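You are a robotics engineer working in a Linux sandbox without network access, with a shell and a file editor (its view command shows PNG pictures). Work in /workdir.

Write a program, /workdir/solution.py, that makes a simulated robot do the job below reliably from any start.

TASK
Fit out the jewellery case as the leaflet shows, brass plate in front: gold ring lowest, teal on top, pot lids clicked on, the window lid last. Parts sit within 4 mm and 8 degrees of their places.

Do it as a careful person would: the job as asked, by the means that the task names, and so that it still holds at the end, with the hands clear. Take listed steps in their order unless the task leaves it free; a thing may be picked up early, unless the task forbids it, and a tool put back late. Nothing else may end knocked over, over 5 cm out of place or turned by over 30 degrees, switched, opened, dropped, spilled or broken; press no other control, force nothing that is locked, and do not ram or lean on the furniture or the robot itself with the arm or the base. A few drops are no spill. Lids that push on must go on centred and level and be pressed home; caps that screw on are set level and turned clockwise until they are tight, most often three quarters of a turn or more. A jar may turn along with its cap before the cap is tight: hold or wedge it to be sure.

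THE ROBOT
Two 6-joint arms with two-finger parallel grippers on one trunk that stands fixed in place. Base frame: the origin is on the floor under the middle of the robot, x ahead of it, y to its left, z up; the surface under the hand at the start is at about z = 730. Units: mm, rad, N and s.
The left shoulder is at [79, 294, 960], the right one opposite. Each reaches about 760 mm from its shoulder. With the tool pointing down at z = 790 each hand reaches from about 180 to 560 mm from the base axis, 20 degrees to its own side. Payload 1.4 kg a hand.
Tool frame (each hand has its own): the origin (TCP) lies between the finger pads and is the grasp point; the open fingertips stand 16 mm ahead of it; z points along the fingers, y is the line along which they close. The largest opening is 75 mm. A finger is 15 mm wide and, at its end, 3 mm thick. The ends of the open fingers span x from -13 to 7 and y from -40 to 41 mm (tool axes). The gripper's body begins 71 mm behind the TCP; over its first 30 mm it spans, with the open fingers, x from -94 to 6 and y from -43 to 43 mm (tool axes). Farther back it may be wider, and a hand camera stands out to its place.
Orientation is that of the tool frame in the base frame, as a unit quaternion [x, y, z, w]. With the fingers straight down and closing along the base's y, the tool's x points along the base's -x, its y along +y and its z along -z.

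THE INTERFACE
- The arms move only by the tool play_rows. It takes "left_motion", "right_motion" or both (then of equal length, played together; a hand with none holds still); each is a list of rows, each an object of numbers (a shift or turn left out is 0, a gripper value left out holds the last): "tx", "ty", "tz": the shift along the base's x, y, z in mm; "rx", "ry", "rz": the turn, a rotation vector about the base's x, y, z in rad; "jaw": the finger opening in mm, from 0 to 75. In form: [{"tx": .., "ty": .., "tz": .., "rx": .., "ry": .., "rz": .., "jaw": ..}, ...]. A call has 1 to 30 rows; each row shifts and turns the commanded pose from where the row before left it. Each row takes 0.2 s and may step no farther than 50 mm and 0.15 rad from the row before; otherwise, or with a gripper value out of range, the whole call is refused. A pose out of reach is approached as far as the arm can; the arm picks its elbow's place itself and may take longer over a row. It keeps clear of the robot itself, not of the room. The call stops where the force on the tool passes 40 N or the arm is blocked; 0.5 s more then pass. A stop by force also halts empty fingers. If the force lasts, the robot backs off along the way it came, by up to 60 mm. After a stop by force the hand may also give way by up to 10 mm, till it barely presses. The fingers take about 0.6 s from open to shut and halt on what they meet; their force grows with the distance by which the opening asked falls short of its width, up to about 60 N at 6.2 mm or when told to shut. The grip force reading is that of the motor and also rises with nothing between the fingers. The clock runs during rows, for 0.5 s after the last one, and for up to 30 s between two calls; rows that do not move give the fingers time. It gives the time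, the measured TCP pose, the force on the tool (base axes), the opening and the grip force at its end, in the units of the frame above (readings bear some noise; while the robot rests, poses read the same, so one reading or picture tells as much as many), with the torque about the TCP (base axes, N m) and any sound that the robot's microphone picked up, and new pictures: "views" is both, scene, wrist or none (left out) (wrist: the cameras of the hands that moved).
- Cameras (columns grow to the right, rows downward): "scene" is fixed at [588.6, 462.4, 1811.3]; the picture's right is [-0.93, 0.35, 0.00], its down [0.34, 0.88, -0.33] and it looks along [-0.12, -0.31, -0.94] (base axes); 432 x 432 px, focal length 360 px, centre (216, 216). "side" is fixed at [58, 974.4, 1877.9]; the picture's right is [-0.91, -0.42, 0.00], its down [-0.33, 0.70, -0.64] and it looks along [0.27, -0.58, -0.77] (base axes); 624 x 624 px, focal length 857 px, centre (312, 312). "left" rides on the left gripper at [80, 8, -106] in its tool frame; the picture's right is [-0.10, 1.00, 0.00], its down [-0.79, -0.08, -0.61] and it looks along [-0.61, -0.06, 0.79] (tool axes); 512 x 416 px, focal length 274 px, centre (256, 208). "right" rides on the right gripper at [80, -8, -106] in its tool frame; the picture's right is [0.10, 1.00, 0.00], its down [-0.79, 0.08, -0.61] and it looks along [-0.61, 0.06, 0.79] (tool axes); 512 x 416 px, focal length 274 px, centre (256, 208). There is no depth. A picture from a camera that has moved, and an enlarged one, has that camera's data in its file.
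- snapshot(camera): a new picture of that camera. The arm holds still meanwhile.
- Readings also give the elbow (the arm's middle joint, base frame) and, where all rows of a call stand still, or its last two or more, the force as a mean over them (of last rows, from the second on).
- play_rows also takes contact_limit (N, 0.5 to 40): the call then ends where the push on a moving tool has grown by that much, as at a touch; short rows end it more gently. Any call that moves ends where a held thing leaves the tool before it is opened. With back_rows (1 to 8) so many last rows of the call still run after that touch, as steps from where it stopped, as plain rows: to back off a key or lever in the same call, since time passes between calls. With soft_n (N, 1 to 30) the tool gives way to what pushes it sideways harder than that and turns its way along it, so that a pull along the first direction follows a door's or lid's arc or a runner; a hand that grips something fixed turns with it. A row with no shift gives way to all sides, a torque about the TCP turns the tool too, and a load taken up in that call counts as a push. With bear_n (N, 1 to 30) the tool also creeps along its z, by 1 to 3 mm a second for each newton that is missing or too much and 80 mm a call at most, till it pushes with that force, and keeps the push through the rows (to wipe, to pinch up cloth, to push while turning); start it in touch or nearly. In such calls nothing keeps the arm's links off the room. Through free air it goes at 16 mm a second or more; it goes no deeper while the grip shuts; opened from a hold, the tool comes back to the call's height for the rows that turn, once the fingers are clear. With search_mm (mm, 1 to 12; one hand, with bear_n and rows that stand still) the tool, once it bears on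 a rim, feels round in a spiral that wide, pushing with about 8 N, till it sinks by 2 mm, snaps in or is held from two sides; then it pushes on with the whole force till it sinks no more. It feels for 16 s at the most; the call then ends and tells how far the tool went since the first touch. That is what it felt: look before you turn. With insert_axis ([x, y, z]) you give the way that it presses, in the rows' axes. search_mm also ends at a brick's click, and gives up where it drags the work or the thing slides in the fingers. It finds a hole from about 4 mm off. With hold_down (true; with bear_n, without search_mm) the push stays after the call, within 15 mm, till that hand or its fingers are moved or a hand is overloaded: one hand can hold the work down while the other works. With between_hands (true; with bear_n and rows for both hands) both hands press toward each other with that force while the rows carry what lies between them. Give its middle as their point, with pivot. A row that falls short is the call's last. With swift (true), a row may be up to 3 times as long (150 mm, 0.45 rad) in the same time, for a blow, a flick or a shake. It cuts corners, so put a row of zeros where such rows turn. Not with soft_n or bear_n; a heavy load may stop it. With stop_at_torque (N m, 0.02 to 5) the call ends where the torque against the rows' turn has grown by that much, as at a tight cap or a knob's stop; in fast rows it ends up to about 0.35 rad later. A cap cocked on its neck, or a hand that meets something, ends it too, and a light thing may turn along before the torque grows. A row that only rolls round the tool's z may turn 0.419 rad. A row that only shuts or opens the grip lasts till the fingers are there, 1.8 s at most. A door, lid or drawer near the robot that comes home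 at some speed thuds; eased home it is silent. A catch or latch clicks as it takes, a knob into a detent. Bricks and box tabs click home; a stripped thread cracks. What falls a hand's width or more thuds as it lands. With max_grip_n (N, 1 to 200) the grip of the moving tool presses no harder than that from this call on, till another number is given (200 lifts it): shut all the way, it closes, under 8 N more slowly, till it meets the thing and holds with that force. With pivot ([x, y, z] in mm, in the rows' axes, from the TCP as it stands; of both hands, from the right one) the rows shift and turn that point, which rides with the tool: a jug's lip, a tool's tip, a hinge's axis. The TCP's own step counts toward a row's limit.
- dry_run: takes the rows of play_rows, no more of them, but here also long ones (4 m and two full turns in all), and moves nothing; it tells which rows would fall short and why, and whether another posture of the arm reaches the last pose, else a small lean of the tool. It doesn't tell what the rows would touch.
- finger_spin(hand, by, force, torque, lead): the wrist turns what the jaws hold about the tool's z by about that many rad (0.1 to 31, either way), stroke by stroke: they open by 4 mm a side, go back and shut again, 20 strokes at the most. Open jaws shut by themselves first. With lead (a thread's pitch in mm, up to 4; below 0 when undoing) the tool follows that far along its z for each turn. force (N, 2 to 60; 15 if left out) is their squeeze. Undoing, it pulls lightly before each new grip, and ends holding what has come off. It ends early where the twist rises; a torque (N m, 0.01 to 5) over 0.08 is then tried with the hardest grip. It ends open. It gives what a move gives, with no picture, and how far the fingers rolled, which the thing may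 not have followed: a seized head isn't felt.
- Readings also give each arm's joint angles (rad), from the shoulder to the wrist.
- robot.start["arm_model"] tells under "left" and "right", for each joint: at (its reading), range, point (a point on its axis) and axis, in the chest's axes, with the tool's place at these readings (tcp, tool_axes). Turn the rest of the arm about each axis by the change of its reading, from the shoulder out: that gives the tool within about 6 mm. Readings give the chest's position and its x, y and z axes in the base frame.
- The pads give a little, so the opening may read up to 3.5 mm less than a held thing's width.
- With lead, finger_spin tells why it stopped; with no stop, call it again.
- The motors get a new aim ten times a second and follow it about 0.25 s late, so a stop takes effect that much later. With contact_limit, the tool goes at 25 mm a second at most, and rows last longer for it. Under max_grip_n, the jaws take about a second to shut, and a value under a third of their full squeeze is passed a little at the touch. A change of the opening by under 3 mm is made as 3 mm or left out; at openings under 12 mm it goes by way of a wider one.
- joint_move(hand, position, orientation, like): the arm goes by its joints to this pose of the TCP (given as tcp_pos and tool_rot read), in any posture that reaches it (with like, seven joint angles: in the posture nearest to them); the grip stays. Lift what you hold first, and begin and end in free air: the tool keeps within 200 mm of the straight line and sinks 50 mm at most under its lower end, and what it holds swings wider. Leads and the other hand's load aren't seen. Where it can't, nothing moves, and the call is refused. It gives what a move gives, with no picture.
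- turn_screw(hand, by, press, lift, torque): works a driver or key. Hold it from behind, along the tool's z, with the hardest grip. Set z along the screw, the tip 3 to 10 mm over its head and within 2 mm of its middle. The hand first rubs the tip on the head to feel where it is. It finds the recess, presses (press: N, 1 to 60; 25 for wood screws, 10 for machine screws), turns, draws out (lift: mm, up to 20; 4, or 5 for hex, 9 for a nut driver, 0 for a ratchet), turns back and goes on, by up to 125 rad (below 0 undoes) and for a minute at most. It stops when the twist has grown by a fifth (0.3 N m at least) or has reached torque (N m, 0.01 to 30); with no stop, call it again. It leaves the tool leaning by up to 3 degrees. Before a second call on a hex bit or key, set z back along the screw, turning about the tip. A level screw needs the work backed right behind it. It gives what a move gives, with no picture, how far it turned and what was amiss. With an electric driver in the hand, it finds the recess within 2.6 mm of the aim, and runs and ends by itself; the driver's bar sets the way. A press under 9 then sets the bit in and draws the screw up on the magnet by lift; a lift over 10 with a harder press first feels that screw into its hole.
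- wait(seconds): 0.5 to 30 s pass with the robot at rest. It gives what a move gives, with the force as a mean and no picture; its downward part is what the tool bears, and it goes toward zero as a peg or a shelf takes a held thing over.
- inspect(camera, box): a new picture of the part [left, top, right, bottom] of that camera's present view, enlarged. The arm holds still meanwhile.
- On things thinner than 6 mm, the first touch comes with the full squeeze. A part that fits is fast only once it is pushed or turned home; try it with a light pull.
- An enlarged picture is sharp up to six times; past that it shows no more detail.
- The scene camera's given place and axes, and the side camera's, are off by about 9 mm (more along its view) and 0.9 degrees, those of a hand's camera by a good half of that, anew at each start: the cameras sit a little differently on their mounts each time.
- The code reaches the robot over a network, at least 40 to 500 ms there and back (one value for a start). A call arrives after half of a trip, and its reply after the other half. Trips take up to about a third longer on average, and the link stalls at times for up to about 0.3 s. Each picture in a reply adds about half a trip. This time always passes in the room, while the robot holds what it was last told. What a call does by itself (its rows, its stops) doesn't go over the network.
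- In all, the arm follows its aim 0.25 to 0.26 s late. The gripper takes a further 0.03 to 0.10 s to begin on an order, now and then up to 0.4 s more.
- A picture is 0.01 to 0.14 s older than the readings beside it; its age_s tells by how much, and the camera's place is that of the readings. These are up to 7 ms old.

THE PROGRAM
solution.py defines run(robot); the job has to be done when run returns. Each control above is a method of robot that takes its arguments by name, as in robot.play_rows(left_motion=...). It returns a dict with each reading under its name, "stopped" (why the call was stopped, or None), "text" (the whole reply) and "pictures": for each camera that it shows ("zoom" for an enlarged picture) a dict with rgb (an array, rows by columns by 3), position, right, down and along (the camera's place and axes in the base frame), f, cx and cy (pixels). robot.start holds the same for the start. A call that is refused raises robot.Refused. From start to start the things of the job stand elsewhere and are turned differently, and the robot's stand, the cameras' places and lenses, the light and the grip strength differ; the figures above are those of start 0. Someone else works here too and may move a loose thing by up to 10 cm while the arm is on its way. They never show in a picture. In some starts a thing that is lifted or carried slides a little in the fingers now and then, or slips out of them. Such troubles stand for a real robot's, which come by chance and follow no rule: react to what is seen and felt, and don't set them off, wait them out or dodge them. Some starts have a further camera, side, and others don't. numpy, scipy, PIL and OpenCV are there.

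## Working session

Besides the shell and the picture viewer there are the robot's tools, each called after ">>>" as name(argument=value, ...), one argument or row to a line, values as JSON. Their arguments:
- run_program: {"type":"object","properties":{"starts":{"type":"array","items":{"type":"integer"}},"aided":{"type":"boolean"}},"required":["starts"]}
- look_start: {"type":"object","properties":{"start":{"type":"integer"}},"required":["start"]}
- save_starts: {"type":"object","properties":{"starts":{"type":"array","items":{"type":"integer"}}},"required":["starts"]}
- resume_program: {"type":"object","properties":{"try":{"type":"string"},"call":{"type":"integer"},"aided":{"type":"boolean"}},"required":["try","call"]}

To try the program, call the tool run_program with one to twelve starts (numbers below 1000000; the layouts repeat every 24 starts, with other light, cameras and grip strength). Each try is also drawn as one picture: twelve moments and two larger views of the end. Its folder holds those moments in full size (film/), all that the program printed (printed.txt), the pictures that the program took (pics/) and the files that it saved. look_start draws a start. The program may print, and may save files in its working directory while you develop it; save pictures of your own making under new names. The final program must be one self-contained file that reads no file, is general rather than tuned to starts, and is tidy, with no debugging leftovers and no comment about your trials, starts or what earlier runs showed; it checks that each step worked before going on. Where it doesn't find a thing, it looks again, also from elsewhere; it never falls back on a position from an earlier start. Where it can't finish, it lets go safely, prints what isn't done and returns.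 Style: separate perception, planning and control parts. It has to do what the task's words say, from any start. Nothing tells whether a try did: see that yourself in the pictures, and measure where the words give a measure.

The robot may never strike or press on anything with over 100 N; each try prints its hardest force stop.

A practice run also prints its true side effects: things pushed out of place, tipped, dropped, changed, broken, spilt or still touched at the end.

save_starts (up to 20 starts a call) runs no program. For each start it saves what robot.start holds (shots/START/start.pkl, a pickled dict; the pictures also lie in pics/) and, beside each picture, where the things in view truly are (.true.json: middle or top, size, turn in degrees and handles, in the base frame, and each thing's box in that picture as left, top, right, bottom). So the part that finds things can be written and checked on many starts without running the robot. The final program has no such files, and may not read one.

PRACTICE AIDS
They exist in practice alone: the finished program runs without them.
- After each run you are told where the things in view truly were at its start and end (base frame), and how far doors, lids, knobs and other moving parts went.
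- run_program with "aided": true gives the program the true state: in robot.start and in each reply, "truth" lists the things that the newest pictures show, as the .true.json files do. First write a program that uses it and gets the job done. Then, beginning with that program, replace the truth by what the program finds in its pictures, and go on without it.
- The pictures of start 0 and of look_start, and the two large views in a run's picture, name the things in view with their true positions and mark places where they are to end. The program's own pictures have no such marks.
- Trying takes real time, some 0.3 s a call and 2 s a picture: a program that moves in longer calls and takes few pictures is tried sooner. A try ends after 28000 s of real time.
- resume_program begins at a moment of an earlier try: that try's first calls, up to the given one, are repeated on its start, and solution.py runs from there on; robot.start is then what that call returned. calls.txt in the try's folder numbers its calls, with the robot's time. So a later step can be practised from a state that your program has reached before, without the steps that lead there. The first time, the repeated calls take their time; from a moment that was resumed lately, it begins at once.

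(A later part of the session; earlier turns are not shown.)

```bash
cd /workdir; sed -n 272,330p src/70_job.py; cat src/60_hand.py
```

```text
                keep('gone ' + part.name, [hand.view()], self.scene.bodies()) #dev
                self.search(hand, part)
                self.tell_round_side(part)
                continue
            step = difference(part.pose, before)
            if norm(step[:3]) < 5 and norm(step[3:]) < 0.07:
                return move
        raise Trouble(f'the {part.name} does not stay in one place')

    def pick(self, part, move):
        """Come down on a part, grip it and lift it."""
        hand, width = move.hand, move.grasp.width
        tool = part.pose @ move.start @ move.grasp.pose
        rise = apply(part.pose, part.shape.hull)[:, 2].max() + 4 - apply(tool, Gripper.TIP * Z)[2]
        part.failures.append((hand.side, tool))
        hand.set_jaw(move.opening)
        hand.go(straight(hand.pose, shift(Z * rise) @ tool), speed=14)
        if part.inside:
            self.scene.move_case(self.sure_case([hand.view()], [part.body], part, 6))
        else:
            view = hand.view() if part.kind.radius > 50 else hand.closeup(apply(tool, 10 * Z))
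            found = self.spot(view, part, 4, 0.05, FAINT)
            keep('pick ' + part.name, [view], [part.body]) #dev
            if not found:
                raise Trouble(f'the {part.name} is not under the hand')
        tool = part.pose @ move.start @ move.grasp.pose
        leeway = np.clip((move.opening - width) / 8, 0.6, 1.3)
        tolerance = [leeway, leeway, 1.5, 0.015, 0.015, 0.015]
        hand.trim(shift(Z * rise) @ tool, Gripper.TIP * Z, tolerance)
        if hand.sink(tool, Gripper.TIP * Z, tolerance, min(6, rise / 2.4)) > 4.2:
            raise Trouble(f'the fingers did not get down beside the {part.name}')
        hand.set_jaw(0, max_grip_n=part.kind.squeeze)
        log('  gap', hand.gap, 'of', width, hand.reply[hand.side + '_gripper_force']) #dev
        if not width - 4.8 < hand.gap < width + 2.5:
            raise Trouble(f'the fingers did not close on the {part.name}')
        hand.grasp, hand.load, part.inside, part.racked = move.grasp, part, False, False
        part.failures.pop()
        hand.rise()

    def let_go(self, hand, opening, pose):
        """Open the fingers on a part that will come to rest at a pose, and draw the hand up."""
        part, hand.grasp, hand.load = hand.load, None, None
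        part.pose, part.inside = pose, self.scene.within_case(pose)
        hand.relax()
        hand.set_jaw(opening)
        hand.rise()

    def carry(self, part, move, aside):
        """Bring a held part over the end of its move; if it has slid on the way, the move is planned anew."""
        hand = move.hand
        for _ in range(4):
            release = move.release if move.halt else destination(self.scene, part) @ move.release
            self.travel(hand, hover_over(release @ hand.grasp.pose, hand.cargo), look=True)
            if not hand.holding:
                raise Trouble(f'the {part.name} has left the fingers')
            part.pose = hand.pose @ inverse(hand.grasp.pose)
            if part.kind.watched and not move.halt and not self.helper:
                self.call_helper(hand, part)
            slid = self.watch_load(hand, [hand.view()], part, 8) if move.halt else self.watch(hand, part, 8)


# ============================================================================ control

STILL = np.zeros(6)
SHOULDER = np.eye(6)[1]


def surest_step(rows, error, allowed, scatter):
    """The joint step, with some of the allowed joints, that promises the least error given the scatter of a step."""
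    def step_with(used):
        chosen = rows * used
        return np.linalg.solve(chosen.T @ chosen + np.eye(6) / 0.1 ** 2, chosen.T @ error)

    def promise(step):
        return np.sum((error - rows @ step) ** 2) + np.sum((rows * scatter(step) * (step != 0)) ** 2)

    return min(map(step_with, grid(*[range(1 + each) for each in allowed])[1:]), key=promise)


class Hand:
    """One arm with its gripper and camera. It is steered joint by joint, ahead of each joint's friction."""

    ROW_KEYS = ('tx', 'ty', 'tz', 'rx', 'ry', 'rz')
    ROW_GRAIN = np.repeat([10, 10000], 3)
    STIFFNESS = np.array([80, 80, 80, 10, 10, 10]) * 1e3
    JERK = np.array([0.4, 0.8, 2.5, 0.4, 0.4, 0.4]) / 1e3
    HOP_SCATTER = np.array([1.0, 4, 5, 1.5, 1.2, 1.5]) / 1e3
    KICK = np.array([4, 9, 0, 2.5, 5, 3]) / 1e3

    def __init__(self, robot, side):
        self.robot, self.side = robot, side
        self.kinematics = Kinematics(robot.start, side)
        self.calibration = Calibration(self.kinematics, robot.start, side)
        self.friction = Friction(self.kinematics)
        self.motor = self.aim = self.kinematics.motor_angles(robot.start, side)
        self.command = self.kinematics.pose(self.aim)
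        self.slack = self.heading = STILL
        self.kicks = {sign: self.KICK.copy() for sign in (1, -1)}
        self.snapped = False
        self.grasp = self.load = self.partner = None
        self.reply, self.picture = robot.start, robot.start['pictures'][side]

    @property
    def q(self):
        return self.calibration.links(self.motor, self.slack)

    @property
    def pose(self):
        return self.kinematics.pose(self.q)

    @property
    def gap(self):
        return self.reply[f'{self.side}_finger_gap']

    @property
    def holding(self):
        return bool(self.grasp) and self.gap > max(self.grasp.width - 4.8, self.grasp.width / 2)

    @property
    def cargo(self):
        """Points round the held part, in the tool frame."""
        return apply(inverse(self.grasp.pose), self.load.shape.hull) if self.grasp else np.zeros((0, 3))

    @property
    def foot(self):
        """The middle of the held part's underside, in the tool frame."""
        return inverse(self.grasp.pose)[:3, 3]

    @property
    def force(self):
        return np.array(self.reply.get(f'{self.side}_mean force', self.reply[f'{self.side}_force']))

    @property
    def body(self):
        return Body(Gripper(self.gap), self.pose)

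    def view(self):
        """What the hand's camera sees now."""
        if self.picture is None:
            self.picture = self.listen(self.robot.snapshot(camera=self.side))['pictures'][self.side]
        return View(self.picture, self.pose @ self.calibration.mount, [self.body])

    def closeup(self, point, width=135):
        """An enlarged view of about so many mm round a point."""
        plain = View(self.robot.start['pictures'][self.side], self.pose @ self.calibration.mount, [self.body])
        half = plain.size / 2 * min(width * plain.scale(point) / plain.size[0], 1)
        middle = plain.project(point).clip(half, plain.size - half)
        box = np.r_[middle - half, middle + half].round().astype(int).tolist()
        return View(self.listen(self.robot.inspect(camera=self.side, box=box))['pictures']['zoom'], plain.camera, plain.hands)

    def aim_for(self, q, direction):
        """The motor aims that bring the links to q, moving in the given directions (0: stay)."""
        motor = q - self.calibration.bias(q - self.calibration.offset) + self.calibration.play * direction
        return motor + self.lead(q, direction)

    def lead(self, q, direction):
        """How far the aims must be ahead of the motors, for friction and for the weight of the held part."""
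        lifting = self.kinematics.jacobian(q)[2] * self.load.kind.weight / self.STIFFNESS if self.load else 0
        return self.friction.lead(q, direction) + lifting

    def take_in(self, reply, direction=STILL):
        motor = self.kinematics.motor_angles(reply, self.side)
        drifted = np.clip(self.slack + (motor - self.motor) / np.maximum(self.calibration.play, 5e-4), -1, 1)
        self.reply, self.motor, self.slack = reply, motor, np.where(direction, direction, drifted)
        self.picture = (reply.get('pictures') or {}).get(self.side)
        self.listen(reply)

    def listen(self, reply):
        """Note whether the last that was heard of a lid was its snapping on."""
        for sound in re.findall('snap|click|pop', ' '.join(re.findall('^heard:.*', reply['text'], re.MULTILINE))):
            self.snapped = self.partner.snapped = sound != 'pop'
        return reply

    def restart(self):
        """Give the robot the present posture as its aim, so that both count rows from the same pose again."""
        self.aim, self.heading = self.kinematics.confined(self.aim_for(self.q, STILL)), STILL
        self.command = pose = self.kinematics.pose(self.aim)
        log('   restart', self.side, pose[:3, 3]) #dev
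        try:
            self.take_in(self.robot.joint_move(hand=self.side, position=pose[:3, 3].tolist(), like=list(self.reply[f'{self.side}_joint angles']),
                                               orientation=Rotation.from_matrix(pose[:3, :3]).as_quat().tolist()))
        except self.robot.Refused as refusal:
            raise Trouble(f'the {self.side} arm cannot go on: {refusal}') from refusal

    def play(self, aims, direction=STILL, jaw=None, look=False, **options):
        """Send one row for each set of motor aims, and take in the readings."""
        rows = []
        for aim in aims:
            self.aim = self.kinematics.confined(aim)
            step = difference(self.kinematics.pose(self.aim), self.command)
            parts = int(max(norm(step[:3]) / 49, norm(step[3:]) / 0.148)) + 1
            step = np.round(step / parts * self.ROW_GRAIN) / self.ROW_GRAIN
            rows += [dict(zip(self.ROW_KEYS, step.tolist())) for _ in range(parts)]
            self.command = nudged(self.command, step * parts)
        if jaw is not None:
            rows[0]['jaw'] = float(np.clip(jaw, 0, 75))
        for first in range(0, len(rows), 30):
            shown = {'views': 'wrist'} if look and first + 30 >= len(rows) else {}
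            reply = self.robot.play_rows(**{f'{self.side}_motion': rows[first:first + 30]}, **shown, **options)
            self.partner.take_in(reply)
            if reply['stopped'] or 'out of reach' in reply['text']:
                self.take_in(reply)
                self.restart()
                if reply['stopped']:
                    raise Trouble(f'the {self.side} arm stopped: {reply["stopped"]}')
                raise OutOfReach(f'the {self.side} arm fell short')
        self.take_in(reply, direction)

    def follow(self, path, speed=32.0, free=True, **options):
        """Move along a list of joint angles at about so many mm a row, easing in at the end."""
        path = np.array([self.q, *path])
        poses = [self.kinematics.pose(q) for q in path]
        steps = np.array([difference(b, a) for a, b in itertools.pairwise(poses)])
        lengths = np.r_[0, np.cumsum(np.max([norm(steps[:, :3], axis=1), 280 * norm(steps[:, 3:], axis=1),
                                             200 * np.abs(np.diff(path, axis=0)).max(1)], axis=0) + 1e-6)]
        left, stride = [0.0], min(speed, 3.0)
        while left[-1] + 1.3 * stride < lengths[-1]:
            left.append(left[-1] + stride)
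            stride = min(speed, stride * 1.9, (lengths[-1] - left[-1]) / 2 + 3)
        rows = np.array([np.interp(lengths[-1] - np.array(left[::-1]), lengths, column) for column in path.T]).T
        aims = [self.aim_for(path[0], 0.8 * np.sign(rows[0] - path[0]) * (np.abs(rows[0] - path[0]) > 0.002))]
        direction, mark, run = STILL, path[0], STILL
        for q in rows:
            moved = np.abs(q - mark) > 0.002
            heading = np.where(moved, np.sign(q - mark), direction)
            run = np.where(heading == direction, run, 0) + np.abs(q - mark) * moved
            direction, mark = heading, np.where(moved, q, mark)
            aims.append(self.aim_for(q, direction))
        self.heading = direction
        self.play(aims + aims[-1:], direction * (run > 0.006), **options)
        if free and np.abs(self.q - path[-1]).max() < 0.025:
            if self.load and self.load.kind.weight > 1: log('   leads', direction * (run > 0.015), 1e3 * (self.aim - self.motor - self.lead(self.q, direction)), self.kinematics.jacobian(self.q)[2] / 80) #dev
            self.friction.learn(self.q, direction * (run > 0.015), self.aim - self.motor - self.lead(self.q, direction))

    def go(self, poses, **options):
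        """Move the tool through a list of poses."""
        self.follow([self.kinematics.nearest(pose) for pose in poses], **options)

    def travel(self, poses, **options):
        """Move through free air, and make sure of arriving."""
        try:
            self.go(poses, **options)
            if np.abs(self.q - self.kinematics.nearest(poses[-1])).max() < 0.035:
                return
            log('   off goal', (self.q - self.kinematics.solve(poses[-1])[0]) * 1e3) #dev
            self.restart()
        except OutOfReach:
            pass
        self.go(straight(self.pose, poses[-1]), **options)

    def set_jaw(self, opening, **options):
        self.play([self.aim], jaw=opening, **options)

    def relax(self):
        """Stop pressing on whatever the tool touches."""
        self.heading = STILL
        self.play([self.aim_for(self.q, STILL)] * 2)

    def rise(self):
        """Stop pressing, and draw the hand straight up to where it can travel."""
        self.relax()
        self.go(straight(self.pose, hover_over(shift(Z * 10) @ self.pose, self.cargo)), speed=12, free=False)

    def miss(self, goal, point):
        """By how much the tool is off a goal: the shift that a point of it lacks, and the turn."""
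        return np.r_[apply(goal, point) - apply(self.pose, point), difference(goal, self.pose)[3:]]

    def creep(self, goal, point, tolerance):
        """Make one small step to a goal, weighing the miss of a point on the tool and the turn by a tolerance.

        A joint that goes on in its last direction makes a surer step than one that has to turn round, and
        the elbow moves in jerks, so of all sets of joints the one is used that promises the least miss.
        """
        q, error = self.q, self.miss(goal, point) / tolerance
        rows = self.kinematics.jacobian(q, apply(self.pose, point)) / np.array(tolerance)[:, None]
        step = surest_step(rows, error, [1] * 6, lambda each: self.JERK + 0.6 * self.friction.NOISE * (np.sign(each) != self.heading))
        step /= max(1, np.abs(step).max() / 0.06)
        direction = np.sign(step)
        fresh = self.aim_for(q + step, direction * np.where(np.abs(step) < 0.008, 0.9, 1.0))
        aim = np.where((direction == self.heading) | (direction == 0), self.aim + step, fresh)
        self.heading = np.where(direction, direction, self.heading)
        # The robot ignores very small steps, so the shoulder is rocked within its friction on the way.
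        self.play([aim - SHOULDER * 0.012 * (self.heading[1] or 1), aim, aim])

    def hop(self, step):
        """Turn joints by small angles, one after the other and each from rest, while friction holds the others."""
        direction, start = np.sign(step), self.motor
        stroke = step + self.calibration.play * (direction - self.slack) * np.abs(direction)
        kicks = np.where(direction > 0, self.kicks[1], -self.kicks[-1])
        rest = start + self.lead(self.q, STILL)
        driven = start + stroke + self.lead(self.q, direction) + kicks
        aims = [rest]
        for joint in np.eye(6, dtype=bool)[direction != 0]:
            rest = rest + stroke * joint
            aims += [np.where(joint, driven, rest)] * 3 + [rest]
        self.heading = STILL
        self.play(aims)
        _hops.append((_R.calls, self.side, step, stroke, self.motor - start, kicks)) #dev
        made = (self.motor - start) * direction
        shortfall = np.clip(np.abs(stroke) - made, -0.006, 0.006) + 0.002 * (made < 0.25 * np.abs(stroke))
        for sign, learnt in self.kicks.items():
            learnt += 0.35 * shortfall * (direction == sign) * (1 - SHOULDER)
            learnt.clip(self.KICK - 0.011, self.KICK + 0.011, out=learnt)

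    def poise(self, goal, point, weights, tolerance, height):
        """Hold a point on the tool at a height from which the shoulder alone will swing it to a goal.

        The weights turn the miss that it would have there into shares of what is allowed. The last corrections are
        made without the shoulder and the elbow, which cannot make fine steps. Tells whether none was needed.
        """
        q = self.kinematics.nearest(goal)
        start = self.kinematics.pose(q + SHOULDER * height / self.kinematics.jacobian(q, apply(goal, point))[2, 1])
        for count in range(8):
            miss, rows = self.miss(start, point), self.kinematics.jacobian(self.q, apply(self.pose, point))
            at_goal = weights @ (np.eye(6) - np.outer(rows[:, 1], np.eye(6)[2]) / rows[2, 1])
            error, effects = at_goal @ miss, at_goal @ rows
            log('   poise', error, '%.1f' % miss[2]) #dev
            if np.abs(error).max() < (1 if count else 1.3) and -5 < miss[2] < 1.2:
                return count == 0
            step = surest_step(effects, error, [1, 0, 0, 1, 1, not self.load.kind.round], lambda _: self.HOP_SCATTER)
            lack = miss[2] - rows[2] @ step
            if np.abs(error - effects @ step).max() < 0.95 and np.abs(step).max() < 0.03:
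                self.hop(step + SHOULDER * lack / rows[2, 1] * (not -5 < lack < 1.2))
            else:
                self.creep(start, point, tolerance)
        return False

    def swing(self, point, level):
        """Lower a point on the tool to a level by the shoulder alone, until it is held up; gives how far it is short."""
        for extra in (0, 0.004, 0.009):
            here = apply(self.pose, point)
            if here[2] < level + 1.2:
                break
            self.hop(SHOULDER * ((level - here[2]) / self.kinematics.jacobian(self.q, here)[2, 1] + extra))
        return apply(self.pose, point)[2] - level

    def trim(self, goal, point, tolerance, tries=5):
        """Bring a point on the tool to where it is at the goal."""
        for _ in range(tries):
            if np.abs(self.miss(goal, point) / tolerance).max() < 1:
                break
            self.creep(goal, point, tolerance)
        log('   trim', _, self.miss(goal, point) * [1, 1, 1, 1e3, 1e3, 1e3]) #dev

    def sink(self, goal, point, tolerance, stride=4.0):
        """Lower a point on the tool to its goal step by step, until it is held up; gives how far it is short."""
        height = least = -self.miss(goal, point)[2]
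        waits = 0
        while height > 1.2 and waits < 3:
            stage = shift(Z * max(height - (3 if waits else stride), 0)) @ goal
            self.creep(stage, point, tolerance)
            height = -self.miss(goal, point)[2]
            log('   sink %.1f' % height, self.miss(stage, point) * [1, 1, 1, 1e3, 1e3, 1e3], self.force[2]) #dev
            waits = 0 if height < least - 1 else waits + 1 + (self.force[2] > 6.5)
            least = min(least, height)
        return height

    def yield_to(self, forces, point):
        """Let a point on the tool follow one force after the other, with every motor aimed just past its friction."""
        torques = np.array(forces) @ self.kinematics.jacobian(self.q, point)[:3]
        self.play([self.aim_for(self.q, np.clip(torque / 40, -1, 1)) + torque / self.STIFFNESS for torque in torques])

    def press(self, force):
        """Push down with the fingertips, with a further force that grows slowly; it leans half as much as they do."""
        push = force * unit(self.pose[:3, 2] - Z)
        change = self.kinematics.jacobian(self.q, apply(self.pose, Gripper.TIP * Z))[:3].T @ push / self.STIFFNESS
        self.play([self.aim + share * change for share in (0.25, 0.5, 0.75, 1, 1, 1)])
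```

```bash
cd /workdir; cat src/50_plan.py
```

```text
# ============================================================================ planning

CRUISE = MAT + 74
Move = namedtuple('Move', 'hand grasp start opening release parting halt cost')


def bearing(hand, point):
    way = point - hand.kinematics.base
    return np.arctan2(way[1], way[0])


def view_poses(hand, point, distances, leans, scene, floor=CRUISE):
    """Safe postures in which the camera sees a point clear of the fingers: joint angles and cameras."""
    axes = np.array([tool_axes(yaw + bearing(hand, point), lean, side) for yaw, lean, side in grid(span(1.5, 0.375), leans, span(0.4, 0.4))])
    ahead = np.array([distance * unit(np.array([0, -above, 1])) for distance, above in grid(distances, [0.25, 0.42])])
    poses = np.repeat(axes, len(ahead), axis=0)
    poses[:, :3, 3] = point - apply(axes @ hand.calibration.mount, ahead).reshape(-1, 3)
    q, room = hand.kinematics.solve(poses)
    poses, q = poses[room > 0.14], q[room > 0.14]
    skin = apply(poses, Gripper(75).skin()[::2])
    safe = (skin[..., 2].min(1) > floor) & (stand_room(skin).min(1) > 25) & (scene.leaflet_room(skin).min(1) > 25)
    return q[safe], poses[safe] @ hand.calibration.mount


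def sight(cameras, spots, scene):
    """How well each camera shows each spot beyond its fingers and over the case's walls, and the direction in which it sees it."""
    way = spots - cameras[:, None, :3, 3]
    x, y, z = np.moveaxis(way @ cameras[:, :3, :3], -1, 0)
    framed = (np.abs(x) < 0.8 * z) & (y > -0.66 * z) & (y < -0.16 * z)
    at_rim = spots + way * np.maximum(scene.case[2, 3] + RIM - spots[:, 2:], 0) / way[..., 2:]
    walled, open_above = (largest(np.abs(apply(inverse(scene.case), points)[..., :2]) - (INNER_X, INNER_Y)) < 0 for points in (spots, at_rim))
    return framed * (open_above | ~walled) * np.abs(unit(way)[..., 2]) ** 1.5 * np.minimum(300 / norm(way, axis=-1), 1.3), unit(way)


def lookout(hand, scene, spots, known=(), floor=CRUISE + 10):
    """The posture that adds most to what the known views show of some spots, and how much it adds."""
    options = [view_poses(hand, spot, [220, 290, 370, 460], np.arange(-0.45, 0.8, 0.2), scene, floor) for spot in spots[::len(spots) // 9 + 1]]
    q, cameras = map(np.concatenate, zip(*options))
    if not len(q):
        return None, 0.0
    gain, directions = sight(cameras, spots, scene)
    for view in known:
        quality, direction = sight(view.camera[None], spots, scene)
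        alike = np.exp(-(norm(directions - direction, axis=-1) / 0.35) ** 2)
        gain *= 1 - np.minimum(quality / 0.6, 1) * (0.6 + 0.4 * alike)
    gain = gain.mean(1) / (1 + 0.04 * np.abs(q - hand.q).sum(1))
    return q[gain.argmax()], gain.max()


def end_view(hands, scene, part):
    """The hand, and its posture, whose camera best shows one end of a long part."""
    middle, length, options = apply(part.pose, part.shape.core.mean(0)), part.pose[:3, 0], []
    for hand in hands:
        q, cameras = view_poses(hand, middle, [220, 290, 370], np.arange(-0.45, 0.8, 0.2), scene, CRUISE + 10)
        for posture, eye in zip(q, cameras[:, :3, 3]):
            end = middle + length * np.sign((eye - middle) @ length) * part.shape.bounds[1][0]
            hidden = any(body.hides(end[None] - 5 * Z, eye)[0] for body in scene.bodies(but=part))
            options.append((min(abs(unit(eye - middle) @ length), 0.8) - norm(eye - middle) / 1500 - hidden, hand, posture))
    if not options:
        raise Trouble(f'no camera can be brought to look at the {part.name}')
    return max(options, key=lambda option: option[0])[1:]


def clearance(limbs, others):
    return (norm(limbs[:, None, :3] - others[:, :3], axis=-1) - limbs[:, None, 3] - others[:, 3]).min()


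def watch_post(helper, hand, scene, part, pose):
    """A posture, clear of the working hand, from which the helper best sees what that hand's camera cannot of a held part."""
    tool, middle = pose @ hand.grasp.pose, apply(pose, part.shape.core.mean(0))
    working = np.vstack([hand.kinematics.limbs(q) for q in (hand.q, hand.kinematics.solve(shift(-30 * Z) @ tool)[0])])
    q, cameras = view_poses(helper, middle, [270, 330, 400, 480], np.arange(-0.1, 1.1, 0.15), scene, CRUISE + 5)
    way = unit(cameras[:, :3, 3] - middle)
    merit = (0.25 + np.abs(way @ tool[:3, 1])) * np.minimum(way[:, 2] / 0.5, 1) / norm(cameras[:, :3, 3] - middle, axis=1) ** 0.5
    core = apply(pose, part.shape.core)
    blockers = [Body(Gripper(hand.gap), tool), Body(CASE, scene.case)]
    options = []
    for k in np.argsort(-merit):
        if clearance(helper.kinematics.limbs(q[k]), working) > 55:
            view = View(helper.robot.start['pictures'][helper.side], cameras[k], [Body(Gripper(75), helper.kinematics.pose(q[k]))])
            options.append((merit[k] * view.sees(core, blockers, 15).mean(), k))
            if len(options) == 40:
                break
    for _, k in sorted(options, reverse=True):
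        path = helper.kinematics.solve(np.array(route(helper, helper.kinematics.pose(q[k]), scene)))[0]
        if min(clearance(helper.kinematics.limbs(each), working) for each in path) > 45:
            return q[k]
    return None


def calibration_tour(hand, scene, count):
    """Postures that differ as much as they can and all show the case from safely above."""
    options = view_poses(hand, apply(scene.case, [0, 0, 30]), [230, 300, 380], [-0.15, 0.1, 0.35, 0.6], scene, MAT + 120)[0]
    chosen, scale = [hand.q], np.array([1, 1.5, 1.2, 1.2, 2, 0.6])
    while len(chosen) <= min(count, len(options)):
        chosen.append(options[norm((options[:, None] - chosen) * scale, axis=2).min(1).argmax()])
    tour, rest = chosen[:1], chosen[1:]
    while rest:
        tour.append(rest.pop(int(np.argmin(np.abs(np.array(rest) - tour[-1]).max(1)))))
    return tour[1:]


def straight(start, goal):
    """Poses along the straight way from one pose to another."""
    step = difference(goal, start)
    count = int(max(norm(step[:3]) / 8, norm(step[3:]) / 0.05)) + 1
    return [nudged(start, step * (k + 1) / count) for k in range(count)]


def route(hand, goal, scene, load=np.zeros((0, 3))):
    """Poses along a way to the goal: up, across at a safe height and clear of the leaflet, and down."""
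    points = np.vstack([Gripper(75).skin(), load])
    first, last = hover_over(hand.pose, load), hover_over(goal, load)
    ends = [hand.kinematics.confined(hand.kinematics.solve(pose)[0]) for pose in (first, last)]
    across = np.array([hover_over(hand.kinematics.pose(q), load) for q in np.linspace(*ends, 25)[1:-1]])
    ramp = np.minimum(np.arange(1, 24), np.arange(23, 0, -1)).clip(0, 4) / 4
    for _ in range(4):
        lack = np.maximum(30 * ramp - scene.leaflet_room(apply(across, points)).min(1), 0)
        across[:, 0, 3] -= np.maximum(lack, gaussian_filter1d(1.5 * lack, 2.5) * ramp)
        lack = np.maximum(25 * ramp - stand_room(apply(across, points)).min(1), 0)
        across[:, [0, 2], 3] += 0.7 * np.maximum(lack, gaussian_filter1d(1.5 * lack, 2.5) * ramp)[:, None]
    return straight(hand.pose, first) + list(across) + [last] + straight(last, goal)


def posture_costs(hand, tools):
    """How awkward it is for an arm to hold its tool at each pose and to lift it from there; a stretched arm is unsteady."""
    q, room = hand.kinematics.solve(tools)
    lifted, lifted_room = hand.kinematics.solve(shift(Z * 70) @ tools)
    room, bend = np.minimum(room, lifted_room + 0.05), (q + lifted)[..., 2] / 2 - hand.kinematics.straight
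    slant = np.arccos(np.clip(-tools[..., 2, 2], -1, 1))
    cost = 1.5 * slant ** 2 + 40 * np.maximum(0.35 - room, 0) ** 2 + 0.1 * q[..., 5] ** 2 + 0.5 * q[..., 4] ** 2
    return np.where((room > 0.03) & (slant < 1.1), cost + 45 * np.maximum(0.75 - bend, 0) ** 2, np.inf)


def crowding_costs(tools, opening, scene, part, ground):
    """How nearly the hand, opened so far, touches other things at each tool pose."""
    skin = Gripper(opening).skin()
    margin = np.interp(skin[:, 2], [-70, -20], [5, 0])
    points = apply(tools, skin)
    above = (points[..., 2] - ground - margin).min(1)
    cost = np.where(above > -0.5, 0.1 * np.maximum(3 - above, 0) ** 2, np.inf) + blindness_costs(tools, scene)
    for room in scene.leaflet_room(points).min(1), stand_room(points).min(1) + 3:
        cost += np.where(room > 3, 0.005 * np.maximum(25 - room, 0) ** 2, np.inf)
    row, column = np.nonzero((points[..., 2] < MAT + 70) & np.isfinite(cost)[:, None])
    points, case = points[row, column], Body(CASE, scene.case)
    x, y, _ = points.T.copy()
    for body in scene.bodies(but=part):
        near = np.flatnonzero(np.maximum(np.abs(x - body.pose[0, 3]), np.abs(y - body.pose[1, 3])) < norm(body.high[:2]) + 16)
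        if not len(near):
            continue
        wanted = 4.0 if case.distance(body.pose[None, :3, 3], 60)[0] < 45 else 10.0
        room = np.full(len(tools), wanted)
        np.minimum.at(room, row[near], body.distance(points[near], 16) - margin[column[near]])
        cost += np.where(room > 0.05 * wanted, 4 * (1 - room / wanted) ** 2, np.inf)
    return cost


def release_opening(width):
    return min(max(width + 4, 13), 75)


def pick_openings(width):
    """Openings with which to come down on a thing, each with its cost."""
    return [(min(width + 20, 75), 0.0), (min(width + 10, 75), 1.0), (release_opening(width), 3.0)]


def release_openings(width):
    """Openings with which to let go of a thing, each with its cost."""
    return [(opening, 0.15 * cost) for opening, cost in pick_openings(width)]


def repeat_costs(hand, tools, part):
    """How much each tool pose resembles those with which the hand has had no luck at this part."""
    cost = np.zeros(tools.shape[:-2])
    for side, tool in part.failures:
        turned = norm(tools[..., :3, :3] - tool[:3, :3], axis=(-2, -1)) / 0.4
        cost += 2.5 * (side == hand.side) * np.exp(-turned ** 2 - (norm(tools[..., :3, 3] - tool[:3, 3], axis=-1) / 30) ** 2)
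    return cost


def sway(hand, kind, pose):
    """The motion that takes a part from its place to where it is when it has just swung in, near side first."""
    gate = kind.gates[-1]
    if not gate.dip:
        return np.eye(4)
    return shift(gate.dip * Z - 2 * outward_of(hand, pose)) @ entry(hand, kind, pose, gate)[0] @ inverse(pose)


def blindness_costs(tools, scene):
    """How far the hand's camera sinks behind the walls while the hand works in the case."""
    heights = apply(tools, [Gripper.EYE])[:, 0, 2] - MAT
    return 0.002 * np.maximum(RIM + 35 - heights, 0) ** 2 * scene.within_case(tools[0])


def grasp_table(hand, scene, part, grasps, variants, openings, ground, motion=np.eye(4)):
    """For each grasp of a part its least cost over some (pose, cost) variants, with that pose and opening.

    There has to be room for the open fingers, and for the closed ones after a further motion.
    """
    poses = np.array([pose @ twin for pose, _ in variants for twin in part.kind.twins])
    tools = poses[:, None] @ np.array([grasp.pose for grasp in grasps])
    base = posture_costs(hand, tools) + repeat_costs(hand, tools, part)
    base += np.repeat([cost for _, cost in variants], len(part.kind.twins))[:, None]
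    widths, ranks = np.array([grasp.width for grasp in grasps]), base.argsort(0).argsort(0)
    cost, chosen = np.full(base.shape, np.inf), np.zeros(base.shape)
    for width, (first, last) in itertools.product(np.unique(widths), itertools.pairwise([0, 2, 8, np.inf])):
        for opening, extra in openings(width):
            todo = (base + extra < cost.min(0)) & (widths == width) & (first <= ranks) & (ranks < last)
            crowding = np.zeros(base.shape)
            for stage, gap in (np.eye(4), opening), (motion, width):
                if todo.any():
                    crowding[todo] = np.maximum(crowding[todo], crowding_costs(stage @ tools[todo], gap, scene, part, ground))
                    todo &= base + extra + crowding < cost
            cost[todo], chosen[todo] = base[todo] + extra + crowding[todo], opening
    best, columns = cost.argmin(0), np.arange(len(grasps))
    return cost[best, columns], poses[best], chosen[best, columns]


def lowest(shape, pose):
    return apply(pose, shape.hull)[:, 2].min()


def pick_variants(part):
    """The part's pose, and for light blocks and racked dividers also poses into which closing fingers will ease it."""
    variants = [(part.pose, 0.0)]
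    if part.kind in (ROLL, PILLOW) and not part.inside:
        centre = apply(part.pose, [0, 0, 18])
        variants += [(turn(Z * angle * DEG, centre) @ part.pose, 0.22 * abs(angle)) for angle in (10, -10, 20, -20)]
        if tilt_of(part.pose) < 0.5:
            variants += [(part.pose @ turn(X * angle * DEG, 20 * Z), 0.25 * abs(angle)) for angle in (8, -8, 14, -14)]
    if part.racked:
        variants += [(part.pose @ turn(X * angle * DEG, 4 * Z), 0.15 * abs(angle)) for angle in (4, -4, 7, -7)]
    return variants


def halts(hands, scene, part):
    """Roomy spots on the mat where a part can be put down for a new grasp: handy for both arms, or for one."""
    spots = apply(scene.table, grid(np.arange(-185, 90, 15), np.arange(-410, 420, 15), [0]))
    spots[:, 2] = MAT
    room = np.min([body.distance(spots + Z * height, 90) for body in scene.bodies(but=part) for height in (6, 20)], axis=0)
    room -= norm(part.shape.hull[:, :2], axis=1).max()
    reaches = [norm(spots[:, :2] - hand.kinematics.base[:2], axis=1) for hand in hands]
    chosen = []
    for reach in [np.maximum(*reaches)] * 3 + reaches:
        cost = np.where(room > 8, np.abs(reach - 420) / 30 - np.minimum(room, 35) / 15, np.inf)
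        if np.isfinite(cost.min()):
            chosen.append(spots[cost.argmin()])
            room[norm(spots - chosen[-1], axis=1) < 50] = 0
    return chosen


def destination(scene, part):
    """Where a part belongs now: in the case, and in line with the parts that it goes onto or between."""
    place = part.place.copy()
    if part.onto:
        place[:2, 3] = np.mean([apply(inverse(scene.case) @ other.pose, 28 * Z)[:2] for other in part.onto], axis=0)
    return scene.case @ place


def misplacement(scene, part, pose):
    """How far a part at a pose is from its place, as a share of the 4 mm and 8 degrees that are allowed."""
    pose, middle = inverse(scene.case) @ pose, np.mean(part.shape.bounds, axis=0)
    place, at = nearest_twin(part.kind, part.place, pose), apply(pose, middle)
    if part.kind is ROLL:
        # Its cell is so tight that a roll cannot be too far toward a wall.
        at[:2] = at[:2].clip((CELL_X - 0.7, CELL_Y - 24), (CELL_X + 0.7, CELL_Y + 24))
    x, y, z = at - apply(place, middle)
    return max(norm([x, y, max(z, 0)]) / 4, norm(difference(pose, place)[3:]) / (8 * DEG))


def is_plugged(scene, lid):
    """Whether a pot lid's plug is in the mouth of its pot all round, so that a press will send it home."""
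    feet = apply(inverse(destination(scene, lid)) @ lid.pose, lid.kind.feet)
    return norm(feet.mean(0)[:2]) < 2.2 and feet[:, 2].mean() < lid.kind.gates[0].height - 1.7


def nearest_twin(kind, pose, near):
    """Of the poses that look the same as this one, that which is turned least from another."""
    if kind.round:
        return pose @ turn(Z * yaw_of(inverse(pose) @ near))
    return min(pose @ kind.twins, key=lambda twin: norm(difference(twin, near)[3:]))


def outward_of(hand, pose):
    return unit((pose[:3, 3] - hand.kinematics.base) * [1, 1, 0])


def entry(hand, kind, pose, gate):
    """A part's pose tipped so that its near side enters a gate first, and weights that turn a miss there into shares of the play."""
    outward = outward_of(hand, pose)
    arms = kind.feet @ pose[:3, :3].T * [1, 1, 0]
    reach = arms @ outward
    spin = np.linalg.lstsq(np.cross(arms, Z), gate.dip * reach / max(reach.max(), 15), rcond=1e-3)[0]
    axes = _spin(2, np.arctan2(outward[1], outward[0]) if kind.round else yaw_of(pose))
    tilts = 1.7 / np.maximum(np.abs(kind.feet[:, 1::-1]).max(0), 35)
    return turn(spin, pose[:3, 3]) @ pose, np.kron(np.eye(2), axes.T) / np.r_[gate.play[:2], 1, tilts, gate.play[2]][:, None]


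def clear_aim(part, gate):
    """By how much a part is held aside of its place, along and across that, while it passes a gate."""
    if part.kind is not ROLL:
        return np.zeros(2)
    inward = 3.5 if gate.height > 0 else 1.2 * min(part.repairs, 1)
    return np.array([gate.aside, inward * (CELL_Y - part.place[1, 3]) / 22])


def likeliest_aim(play, catches):
    """Where a gate most likely is, from where it is seen, given the aims at which a part has caught on it."""
    offsets = grid(span(2, 0.25), span(2, 0.25))
    odds = np.exp(-0.5 * np.sum(offsets ** 2, axis=1))
    for catch in catches:
        odds *= 1 - 0.45 * np.exp(-np.sum((offsets - catch / play) ** 2, axis=1))
    return offsets[odds.argmax()] * play


def hover_over(tool, load=np.zeros((0, 3))):
    """The tool pose raised until the hand and its load are clear of everything on the table."""
    points = apply(tool, np.vstack([Gripper(75).skin(), load]))
    levels = np.where(stand_room(points * [1, 1, 0]) < 15, STAND_TOP + 15, CRUISE)
    return shift(Z * max(0, (levels - points[:, 2]).max())) @ tool


def order_by_reach(hands, scene):
    """Within the leaflet's step for the soft parts and the post, take the near ones first: they are in the way of the far."""
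    slots = [k for k, part in enumerate(scene.parts) if part.kind in (POST, PILLOW, ROLL)]
    places = [part.place for part in scene.parts if part.kind is ROLL]
    ordered = sorted((scene.parts[k] for k in slots), key=lambda part: min(norm(part.pose[:3, 3] - hand.kinematics.base) for hand in hands))
    for k, part in zip(slots, ordered):
        scene.parts[k], part.place = part, places.pop(0) if part.kind is ROLL else part.place
    rolls = [part for part in ordered if part.kind is ROLL]
    rolls[-1].onto = rolls[:-1]


def find_blocker(hands, scene, part):
    """The loose part without which an arm could take this one, if there is any."""
    loose = [other for other in scene.parts if other is not part and not other.inside and other.kind.radius < 50 and other.pose is not None]
    loose.sort(key=lambda other: norm(other.pose[:3, 3] - part.pose[:3, 3]))
    trial = copy.copy(scene)
    for count, other in enumerate(loose[:5], 1):
        trial.parts = [each for each in scene.parts if each not in loose[:count]]
        if plan_move(hands, trial, part):
            return other
    return None


def plan_press(hands, scene, part):
    """The hand, and its tool pose, with which shut fingers press most squarely on the middle of a pot lid."""
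    grasps, options = pinches(0, [(0, 0, 14)]), []
    for hand in hands:
        costs, poses, _ = grasp_table(hand, scene, part, grasps, [(destination(scene, part), 0.0)], lambda _: [(0, 0.0)], MAT)
        tools = poses @ np.array([grasp.pose for grasp in grasps])
        costs += 6 * (1 + tools[:, 2, 2])
        options.append((costs.min(), hand, tools[costs.argmin()]))
    return min(options, key=lambda option: option[0])[1:]


def plan_move(hands, scene, part, holder=None, aside=False):
    """The next move on the cheapest way of a part to its place: straight there, or to a halt for a new grasp.

    If a hand holds the part already, the move goes on from the grip that it has. A part that is only to be
    put aside goes to a halt. Gives None where there is no way.
    """
    def tables(variants, openings, ground, motions=(np.eye(4), np.eye(4))):
        rows = [grasp_table(hand, scene, part, grasps, variants, openings, ground, motion) for hand, motion in zip(hands, motions)]
        return [np.array(column) for column in zip(*rows)]

    grasps = part.kind.grasps + ([holder.grasp] if holder else [])
    goal, own = destination(scene, part), np.array([grasp.cost for grasp in grasps])
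    pick, starts, openings = tables(pick_variants(part), pick_openings, lowest(part.shape, part.pose))
    if holder:
        pick[:] = np.inf
        pick[hands.index(holder), -1] = 0
    onward, releases, partings = tables([(goal @ pose, cost) for pose, cost in part.kind.releases], release_openings, MAT,
                                        [sway(hand, part.kind, goal) for hand in hands])
    halting = np.zeros(onward.shape, bool)
    if not np.isfinite(pick.min()):
        return None
    if aside or (part.kind.radius < 50 and (pick + own + onward).min() > onward.min() + 4.5):
        rests = part.kind.rests if part.kind is ROLL and tilt_of(part.pose) > 0.5 else part.kind.rests[:1]
        tipped = UPRIGHT + (rocked((0, 10.5, 0), (12, 20), 0.1) if len(rests) > 1 else [])
        stops = []
        for spot, rest in itertools.product(halts(hands, scene, part), rests):
            upright = tilt_of(rest) < 0.1
            for yaw in [0] if part.kind.round else np.arange(0, 180 if upright else 360, 30) * DEG:
                pose = standing(*spot, yaw) @ rest
                put = tables([(pose @ change, cost) for change, cost in (tipped if upright else UPRIGHT)], release_openings, MAT)
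                stops.append((put, tables([(pose, 0.0)], pick_openings, MAT)[0]))
        for _ in rests:
            known = np.zeros(onward.shape) if aside else onward.copy()
            onward[aside] = np.inf
            for (put, poses, gaps), again in stops:
                via = put + 3 + (again + own + known).min()
                better = via < onward
                onward[better], releases[better], partings[better], halting[better] = via[better], poses[better], gaps[better], True
    total = pick + own + onward
    best = np.unravel_index(total.argmin(), total.shape)
    if not np.isfinite(total[best]):
        return None
    return Move(hands[best[0]], grasps[best[1]], inverse(part.pose) @ starts[best], openings[best],
                releases[best] if halting[best] else inverse(goal) @ releases[best], partings[best], halting[best], total[best])
```

```bash
cd /workdir; cat exp/e19.py; cat tmp/s19.py; grep -n "class Friction" -A42 src/20_arm.py; grep -n "LOST\|TROUBLE" runs/036_start1*/out.txt | head -30
```

```text
PARTCAP=1200;TIMECAP=1500
_rng=np.random.default_rng(int(time.time()*1e3)%100000);_off=[np.zeros(3)]
_dest=destination
def destination(scene,part): return shift(_off[0])@_dest(scene,part)
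def _truth(part):
    T=_R.truth;T=T if isinstance(T,list) else sum([v if isinstance(v,list) else [v] for v in T.values()],[])
    w=part.name.split()[0] if part.kind is POT else 'post'
    out={}
    for t in T:
        n=t.get('name','')
        if (w in n and ('pot' in n or 'post' in n)) or 'case' in n: out[n]={k:v for k,v in t.items() if k not in('box','name','size','handles')}
    return out
_nest=Job.nest
def nest(self,hand,part):
    on=unit(part.pose[:3,2]*[1,1,0]);ac=np.cross(Z,on);out=outward_of(hand,part.pose)
    def show(tag):
        p=hand.pose@inverse(hand.grasp.pose);e=min(apply(p,22*np.c_[np.cos(np.arange(72)/11.46),np.sin(np.arange(72)/11.46),np.zeros(72)]),key=lambda f:f[2])
        s=_dest(self.scene,part)[:3,3];d=p[:3,3]-s
        log('  ',tag,'along %.1f across %.1f low z %.1f tilt %.1f'%(d@on,d@ac,e[2]-s[2],tilt_of(p)/DEG),hand.force)
    log('NEST',part.name,hand.side,'dir %.0f'%(np.arctan2(np.cross(out,on)[2],out@on)/DEG),'offset along %.1f across %.1f'%(_off[0]@on,_off[0]@ac))
    show('before');_nest(self,hand,part);show('pushed');hand.relax();show('relaxed');self.watch(hand,part);show('seen')
Job.nest=nest
def experiment(job):
    job.survey()
    sc=job.scene
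    pots=[p for p in sc.parts if p.kind is POT]+[p for p in sc.parts if p.kind is POST]
    for part in pots*4:
        a=_rng.uniform(0,6.3);_off[0]=2*np.array([np.cos(a),np.sin(a),0])
        try:
            job.move_part(part)
            while not part.inside: job.move_part(part)
            _off[0]=np.zeros(3)
            e=job.examine(part);d=difference(part.pose,nearest_twin(part.kind,sc.case@part.place,part.pose))
            log('RESULT',part.name,d[:3],'tilt %.1f'%(tilt_of(part.pose)/DEG),_truth(part))
        except Trouble as t: log('TROUBLE',t);job.recover(t)
import glob,re,sys
for d in sorted(glob.glob('/workdir/runs/%s_*'%sys.argv[1])):
    print('==',d[14:])
    for l in open(d+'/out.txt'):
        l=l.rstrip()
        if 'RESULT' in l:
            m=re.search(r"RESULT (.*?) (\[.*?\]) tilt (\S+) (.*)",l);T=eval(m[4]);c=[v for k,v in T.items() if 'case' in k];p=[v for k,v in T.items() if 'case' not in k]
            print('     RES',m[1],m[2],'TRUE',[(v['centre'][2],v['tilt'],v['foot_top_z'][0]) for v in p])
        elif re.search('NEST|before|pushed|relaxed|seen |TROUBLE|strain|LOST|TEXT',l): print(l[:140])
runs/036_start109/out.txt:440:454| TROUBLE the red pot does not go in
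runs/036_start113/out.txt:150:135| TROUBLE the white pot is not under the hand
runs/036_start116/out.txt:53:39| TROUBLE the case is not where it was
runs/036_start116/out.txt:406:416| TROUBLE the left arm stopped: stopped in row 7 (left hand): the held thing left the tool; the commanded pose is now the measured one
runs/036_start116/out.txt:407:418| LOST green pot [ 460.0  123.5  793.5]
runs/036_start116/out.txt:461:    except Trouble as t: log('TROUBLE',t);job.recover(t)
```

```bash
cd /workdir; cat src/40_survey.py
```

```text
def find_fingers(view, hand):
    """The fit of the open fingers in the hand's own picture."""
    shape, tool = Gripper(hand.gap).edges(), hand.pose
    bare = View(hand.picture, view.camera)
    offsets = grid(span(9, 1), span(9, 1), span(12, 3)) @ view.camera[:3, :3].T
    scores = bare.match(bare.outline(shape, tool), offsets, 1.5)
    prior = belief([5, 5, 5, 0.008, 0.008, 0.008])
    return refine([bare], shape, shift(offsets[scores.argmax()]) @ tool, prior, expected=tool)


def find_case(view, guess, reach, swing, shape=CASE):
    """The fit of the case near a guess, in a picture whose camera may be some degrees off."""
    tile = min(reach, 60)
    poses = [shift([x, y, 0]) @ guess @ turn(Z * yaw)
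             for x, y in grid(*[span(reach, 2 * tile)] * 2) for yaw in span(swing, 0.05)]
    found = sweep([view], shape, poses, grid(span(tile, 3), span(tile, 3), [0]), 3, keep=6)
    prior = belief([40, 40, 25, 0.1, 0.1, 0.1])
    fits = [refine([view], shape, pose, prior, reaches=(12, 9, 6, 4, 3, 2.5)) for _, pose in found]
    return max(fits, key=lambda fit: fit.support * fit.count / (fit.count + 60))



# Glare can wash a colour out, so it counts for little where a part is expected anyway.
GLARE = 0.3


def appraise(view, part, fit, others, doubt):
    """How surely a fitted pose is that of the part, from 0 to 1: by its edges, less a doubt if the colour is wrong."""
    core = apply(fit.pose, part.shape.core)
    seen = view.sees(core, others, border=1)
    if seen.sum() < 5:
        return 0.0
    colour = view.likeness(part.colour, core[seen]).mean()
    return fit.support * fit.count / (fit.count + 8) * (1 - doubt * max(0.0, 1 - colour / 0.7))


def locate(view, part, guess, reach, others, swing=0.0, doubt=1.0):
    """The best fit of a part that rests within so many mm and rad of a guess, and its score."""
    scale, size = view.scale(guess[:3, 3]), part.kind.radius
    step = max(1.5 / scale, reach / 14)
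    centre = apply(guess, part.shape.core.mean(0))
    poses = [turn(Z * yaw, centre) @ guess for yaw in span(swing * (not part.kind.round or tilt_of(guess) > 0.15), 2.5 * step / size)]
    prior = belief([10, 10, 4, part.kind.wobble, part.kind.wobble, 0.15])
    fits = settle([view], part.shape, poses, grid(span(reach, step), span(reach, step), span(4, 4)), step, prior, others)
    return max(((appraise(view, part, fit, others, doubt), fit) for fit in fits), key=lambda item: item[0])


def surroundings(pose):
    """The area of the table, as a pose and half sizes, into which a thing may have been moved."""
    return standing(*pose[:2, 3], MAT, np.arctan2(pose[1, 0], pose[0, 0])), (120, 120)


def view_worth(views, points, others):
    """How well each view shows each group of points."""
    return np.array([view.sees(points.reshape(-1, 3), others).reshape(points.shape[:2]).mean(1) ** 3 * view.scale(points.mean(1))
                     for view in views])


def hunches(views, part, area, swing, others):
    """Poses, best first, at which edges and colour suggest a part in an area (pose, half sizes) of the table."""
    kind, (middle, halves) = part.kind, area
    tile, step = np.clip(kind.radius, 40, 100), np.clip(kind.radius / 15, 2, 4)
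    spots = apply(middle, grid(span(halves[0] + tile / 2, tile), span(halves[1] + tile / 2, tile), [0]))
    worth = view_worth(views, spots[:, None] + grid(span(tile / 2, tile / 2), span(tile / 2, tile / 2), [15]), others)
    yaws = span(swing, min(2.5 * step / kind.radius, 0.6))
    attitudes = np.array([standing(0, 0, 0, yaw_of(middle) + yaw) @ rest for rest in kind.rests for yaw in yaws
                          if tilt_of(rest) > 0.1 or abs(yaw) <= np.pi / len(kind.twins)])
    cores = apply(attitudes, part.shape.core[:24])
    coarse, fine = (grid(span(tile / 2, each), span(tile / 2, each), [0]) for each in (min(10, kind.radius / 3), step))
    found = []
    for spot, worths in zip(spots, worth.T):
        for view in [views[k] for k in np.argsort(-worths)[:2] if worths[k] > 0.2]:
            if view.likeness(part.colour, spot + coarse + cores[0, :4, None]).max() < 0.5:
                continue
            colours = view.likeness(part.colour, spot + cores[:, None] + coarse[:, None]).mean(2).max(1)
            for k in np.flatnonzero(colours > max(0.4, 0.8 * colours.max())):
                outline = view.outline(part.shape, shift(spot) @ attitudes[k], spacing=5.0)
                scores = (view.match(outline, fine, max(1, round(step * view.scale(spot)))) / (len(outline.points) + 12)
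                          * np.minimum(view.likeness(part.colour, spot + cores[k] + fine[:, None]).mean(1) / 0.7, 1))
                found.append((scores.max(), shift(spot + fine[scores.argmax()]) @ attitudes[k]))
    return [pose for score, pose in sorted(found, key=lambda item: -item[0]) if score > 0.1]


def overlap(part, pose, bodies):
    """The share of a part at a pose that would be inside other bodies."""
    core = apply(pose, part.shape.core)
    return max([np.mean(body.distance(core, 2) < 0.5) for body in bodies], default=0)


def candidates(views, part, area, swing, others, count):
    """Scores and poses of the likeliest finds of a part, each tested in the views that show it best."""
    tried, found = [], []
    for pose in hunches(views, part, area, swing, others):
        rivals = [other for other in tried if norm(apply(other, part.shape.core.mean(0)) - apply(pose, part.shape.core.mean(0))) < 20]
        if len(tried) >= count or len(rivals) >= len(part.kind.rests) or any(abs(tilt_of(other) - tilt_of(pose)) < 0.5 for other in rivals):
            continue
        tried.append(pose)
        worths = view_worth(views, apply(pose, part.shape.core[None, :30]), others)[:, 0]
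        best = [k for k in np.argsort(-worths)[:3] if worths[k] > max(0.2, 0.4 * worths.max())]
        results = [locate(views[k], part, pose, 10, others, 3 / part.kind.radius) for k in best]
        if results:
            scores = np.array([score for score, _ in results])
            found.append(((scores.max() + scores.mean()) / 2, results[(scores * worths[best] ** 0.3).argmax()][1].pose))
    return found


def find_parts(views, scene, parts, area, swing=np.pi):
    """Give those of the parts a pose that the views show in an area of the table; returns the others."""
    for part in parts:
        part.pose = None
    others, finds = [Body(CASE, scene.case)], []
    for _, alike in itertools.groupby(parts, lambda part: (part.kind, part.colour)):
        alike = list(alike)
        finds += [(score, pose, alike) for score, pose in candidates(views, alike[0], area, swing, others, 2 + 2 * len(alike) * len(alike[0].kind.rests))]
    for score, pose, alike in sorted(finds, key=lambda item: -item[0]):
        if alike: log('  find', alike[0].name, round(score * 100), pose[:3, 3], round(tilt_of(pose) / DEG)) #dev
        if alike and score > 0.42 and overlap(alike[0], pose, scene.bodies()) < 0.2 and not scene.within_case(pose):
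            alike.pop(0).pose = pose
    return [part for part in parts if part.pose is None]


def fit_case(views, scene, others=(), but=None, reach=12):
    """The fit of the case with its contents, within so many mm of where it was last seen."""
    shape, prior = scene.filled_case(but), belief([8, 8, 6, 0.015, 0.015, 0.03])
    poses = [scene.case @ turn(Z * yaw) for yaw in span(reach / 400, 0.03)]
    fits = settle(views[:1], shape, poses, grid(span(reach, 1.5), span(reach, 1.5), span(min(reach, 6), 3)), 1.5, prior, others, keep=2)
    best = max(fits, key=lambda fit: fit.support)
    return refine(views, shape, best.pose, prior, others, reaches=(3.5, 2.5)) if len(views) > 1 else best


def fit_seated(views, part, scene):
    """The fit of a part in the case, at its last pose or else aside of it or higher up, and its score.

    Soft parts show few clear edges, so the poses in which they can rest at their place are given a start.
    """
    kind, others, results = part.kind, scene.bodies(but=part), []
    loose = [6, 6, 3, *[0.03 if kind.round else 0.1] * 2, 0.1]
    trials = [(part.pose, 4, [0, 3], loose, 0), (part.pose, 14, np.arange(0, 37, 3), loose, 0)]
    if not kind.snug:
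        trials.insert(0, (scene.case @ part.place, 4, [0], [6, 6, 0.7, 0.02, 0.02, 0.1], 0.12))
    if kind is ROLL and not part.onto:
        side = np.sign(part.place[1, 3] - CELL_Y)
        trials.insert(0, (scene.case @ part.place @ turn(X * side * 0.3, -10.5 * side * Y), 4, [0], [6, 6, 1, 0.08, 0.08, 0.05], 0.05))
    for pose, reach, heights, sigmas, start in trials:
        if reach > 4 and max(score for _, score, _ in results) > 0.5:
            break
        step = 1.5 if reach > 4 else 1.0
        poses = [pose @ turn(Z * yaw) for yaw in span(0.02 * reach * (not kind.round), 2.5 * step / kind.radius)]
        for fit in settle(views, part.shape, poses, grid(span(reach, step), span(reach, step), heights), step, belief(sigmas), others):
            scores = [appraise(view, part, fit, others, GLARE) for view in views]
            results.append((np.mean(scores) + start, max(scores), fit))
    return max(results, key=lambda item: item[0])[1:]


def brings_pot(views, lid, scene):
    """Whether the pot of a lifted lid hangs on it rather than stands in the case."""
    pot, prior = lid.onto[0], belief([1.5, 1.5, 3, 0.05, 0.05, 0.1])
    stands, hangs = (refine(views, pot.shape, pose, prior, scene.bodies(but=pot), reaches=(6, 4, 3)).support
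                     for pose in (pot.pose, lid.pose @ inverse(LIDDED)))
    return hangs > stands + 0.1


def fit_load(views, part, tool, guess, others, slide):
    """The fit of a held part that may have slid by some mm between the pads, and its score."""
    poses = [turn(tool[:3, 1] * angle, tool[:3, 3]) @ guess for angle in span(slide / 35, 2.0 / part.kind.radius)]
    prior = belief([2.5, 0.5, 2.5, 0.015, 0.06, 0.02], tool)
    fits = [refine(views, part.shape, guess, prior, others, reaches=(6, 4, 3, 2.5))]
    fits += settle(views, part.shape, poses, grid(span(slide, 1), [0], span(slide, 1)) @ tool[:3, :3].T, 1, prior, others, keep=2)
    best = int(np.argmax([fit.support + 0.02 * (fit is fits[0]) for fit in fits]))
    return max(appraise(view, part, fits[best], others, GLARE) for view in views), fits[best]
```

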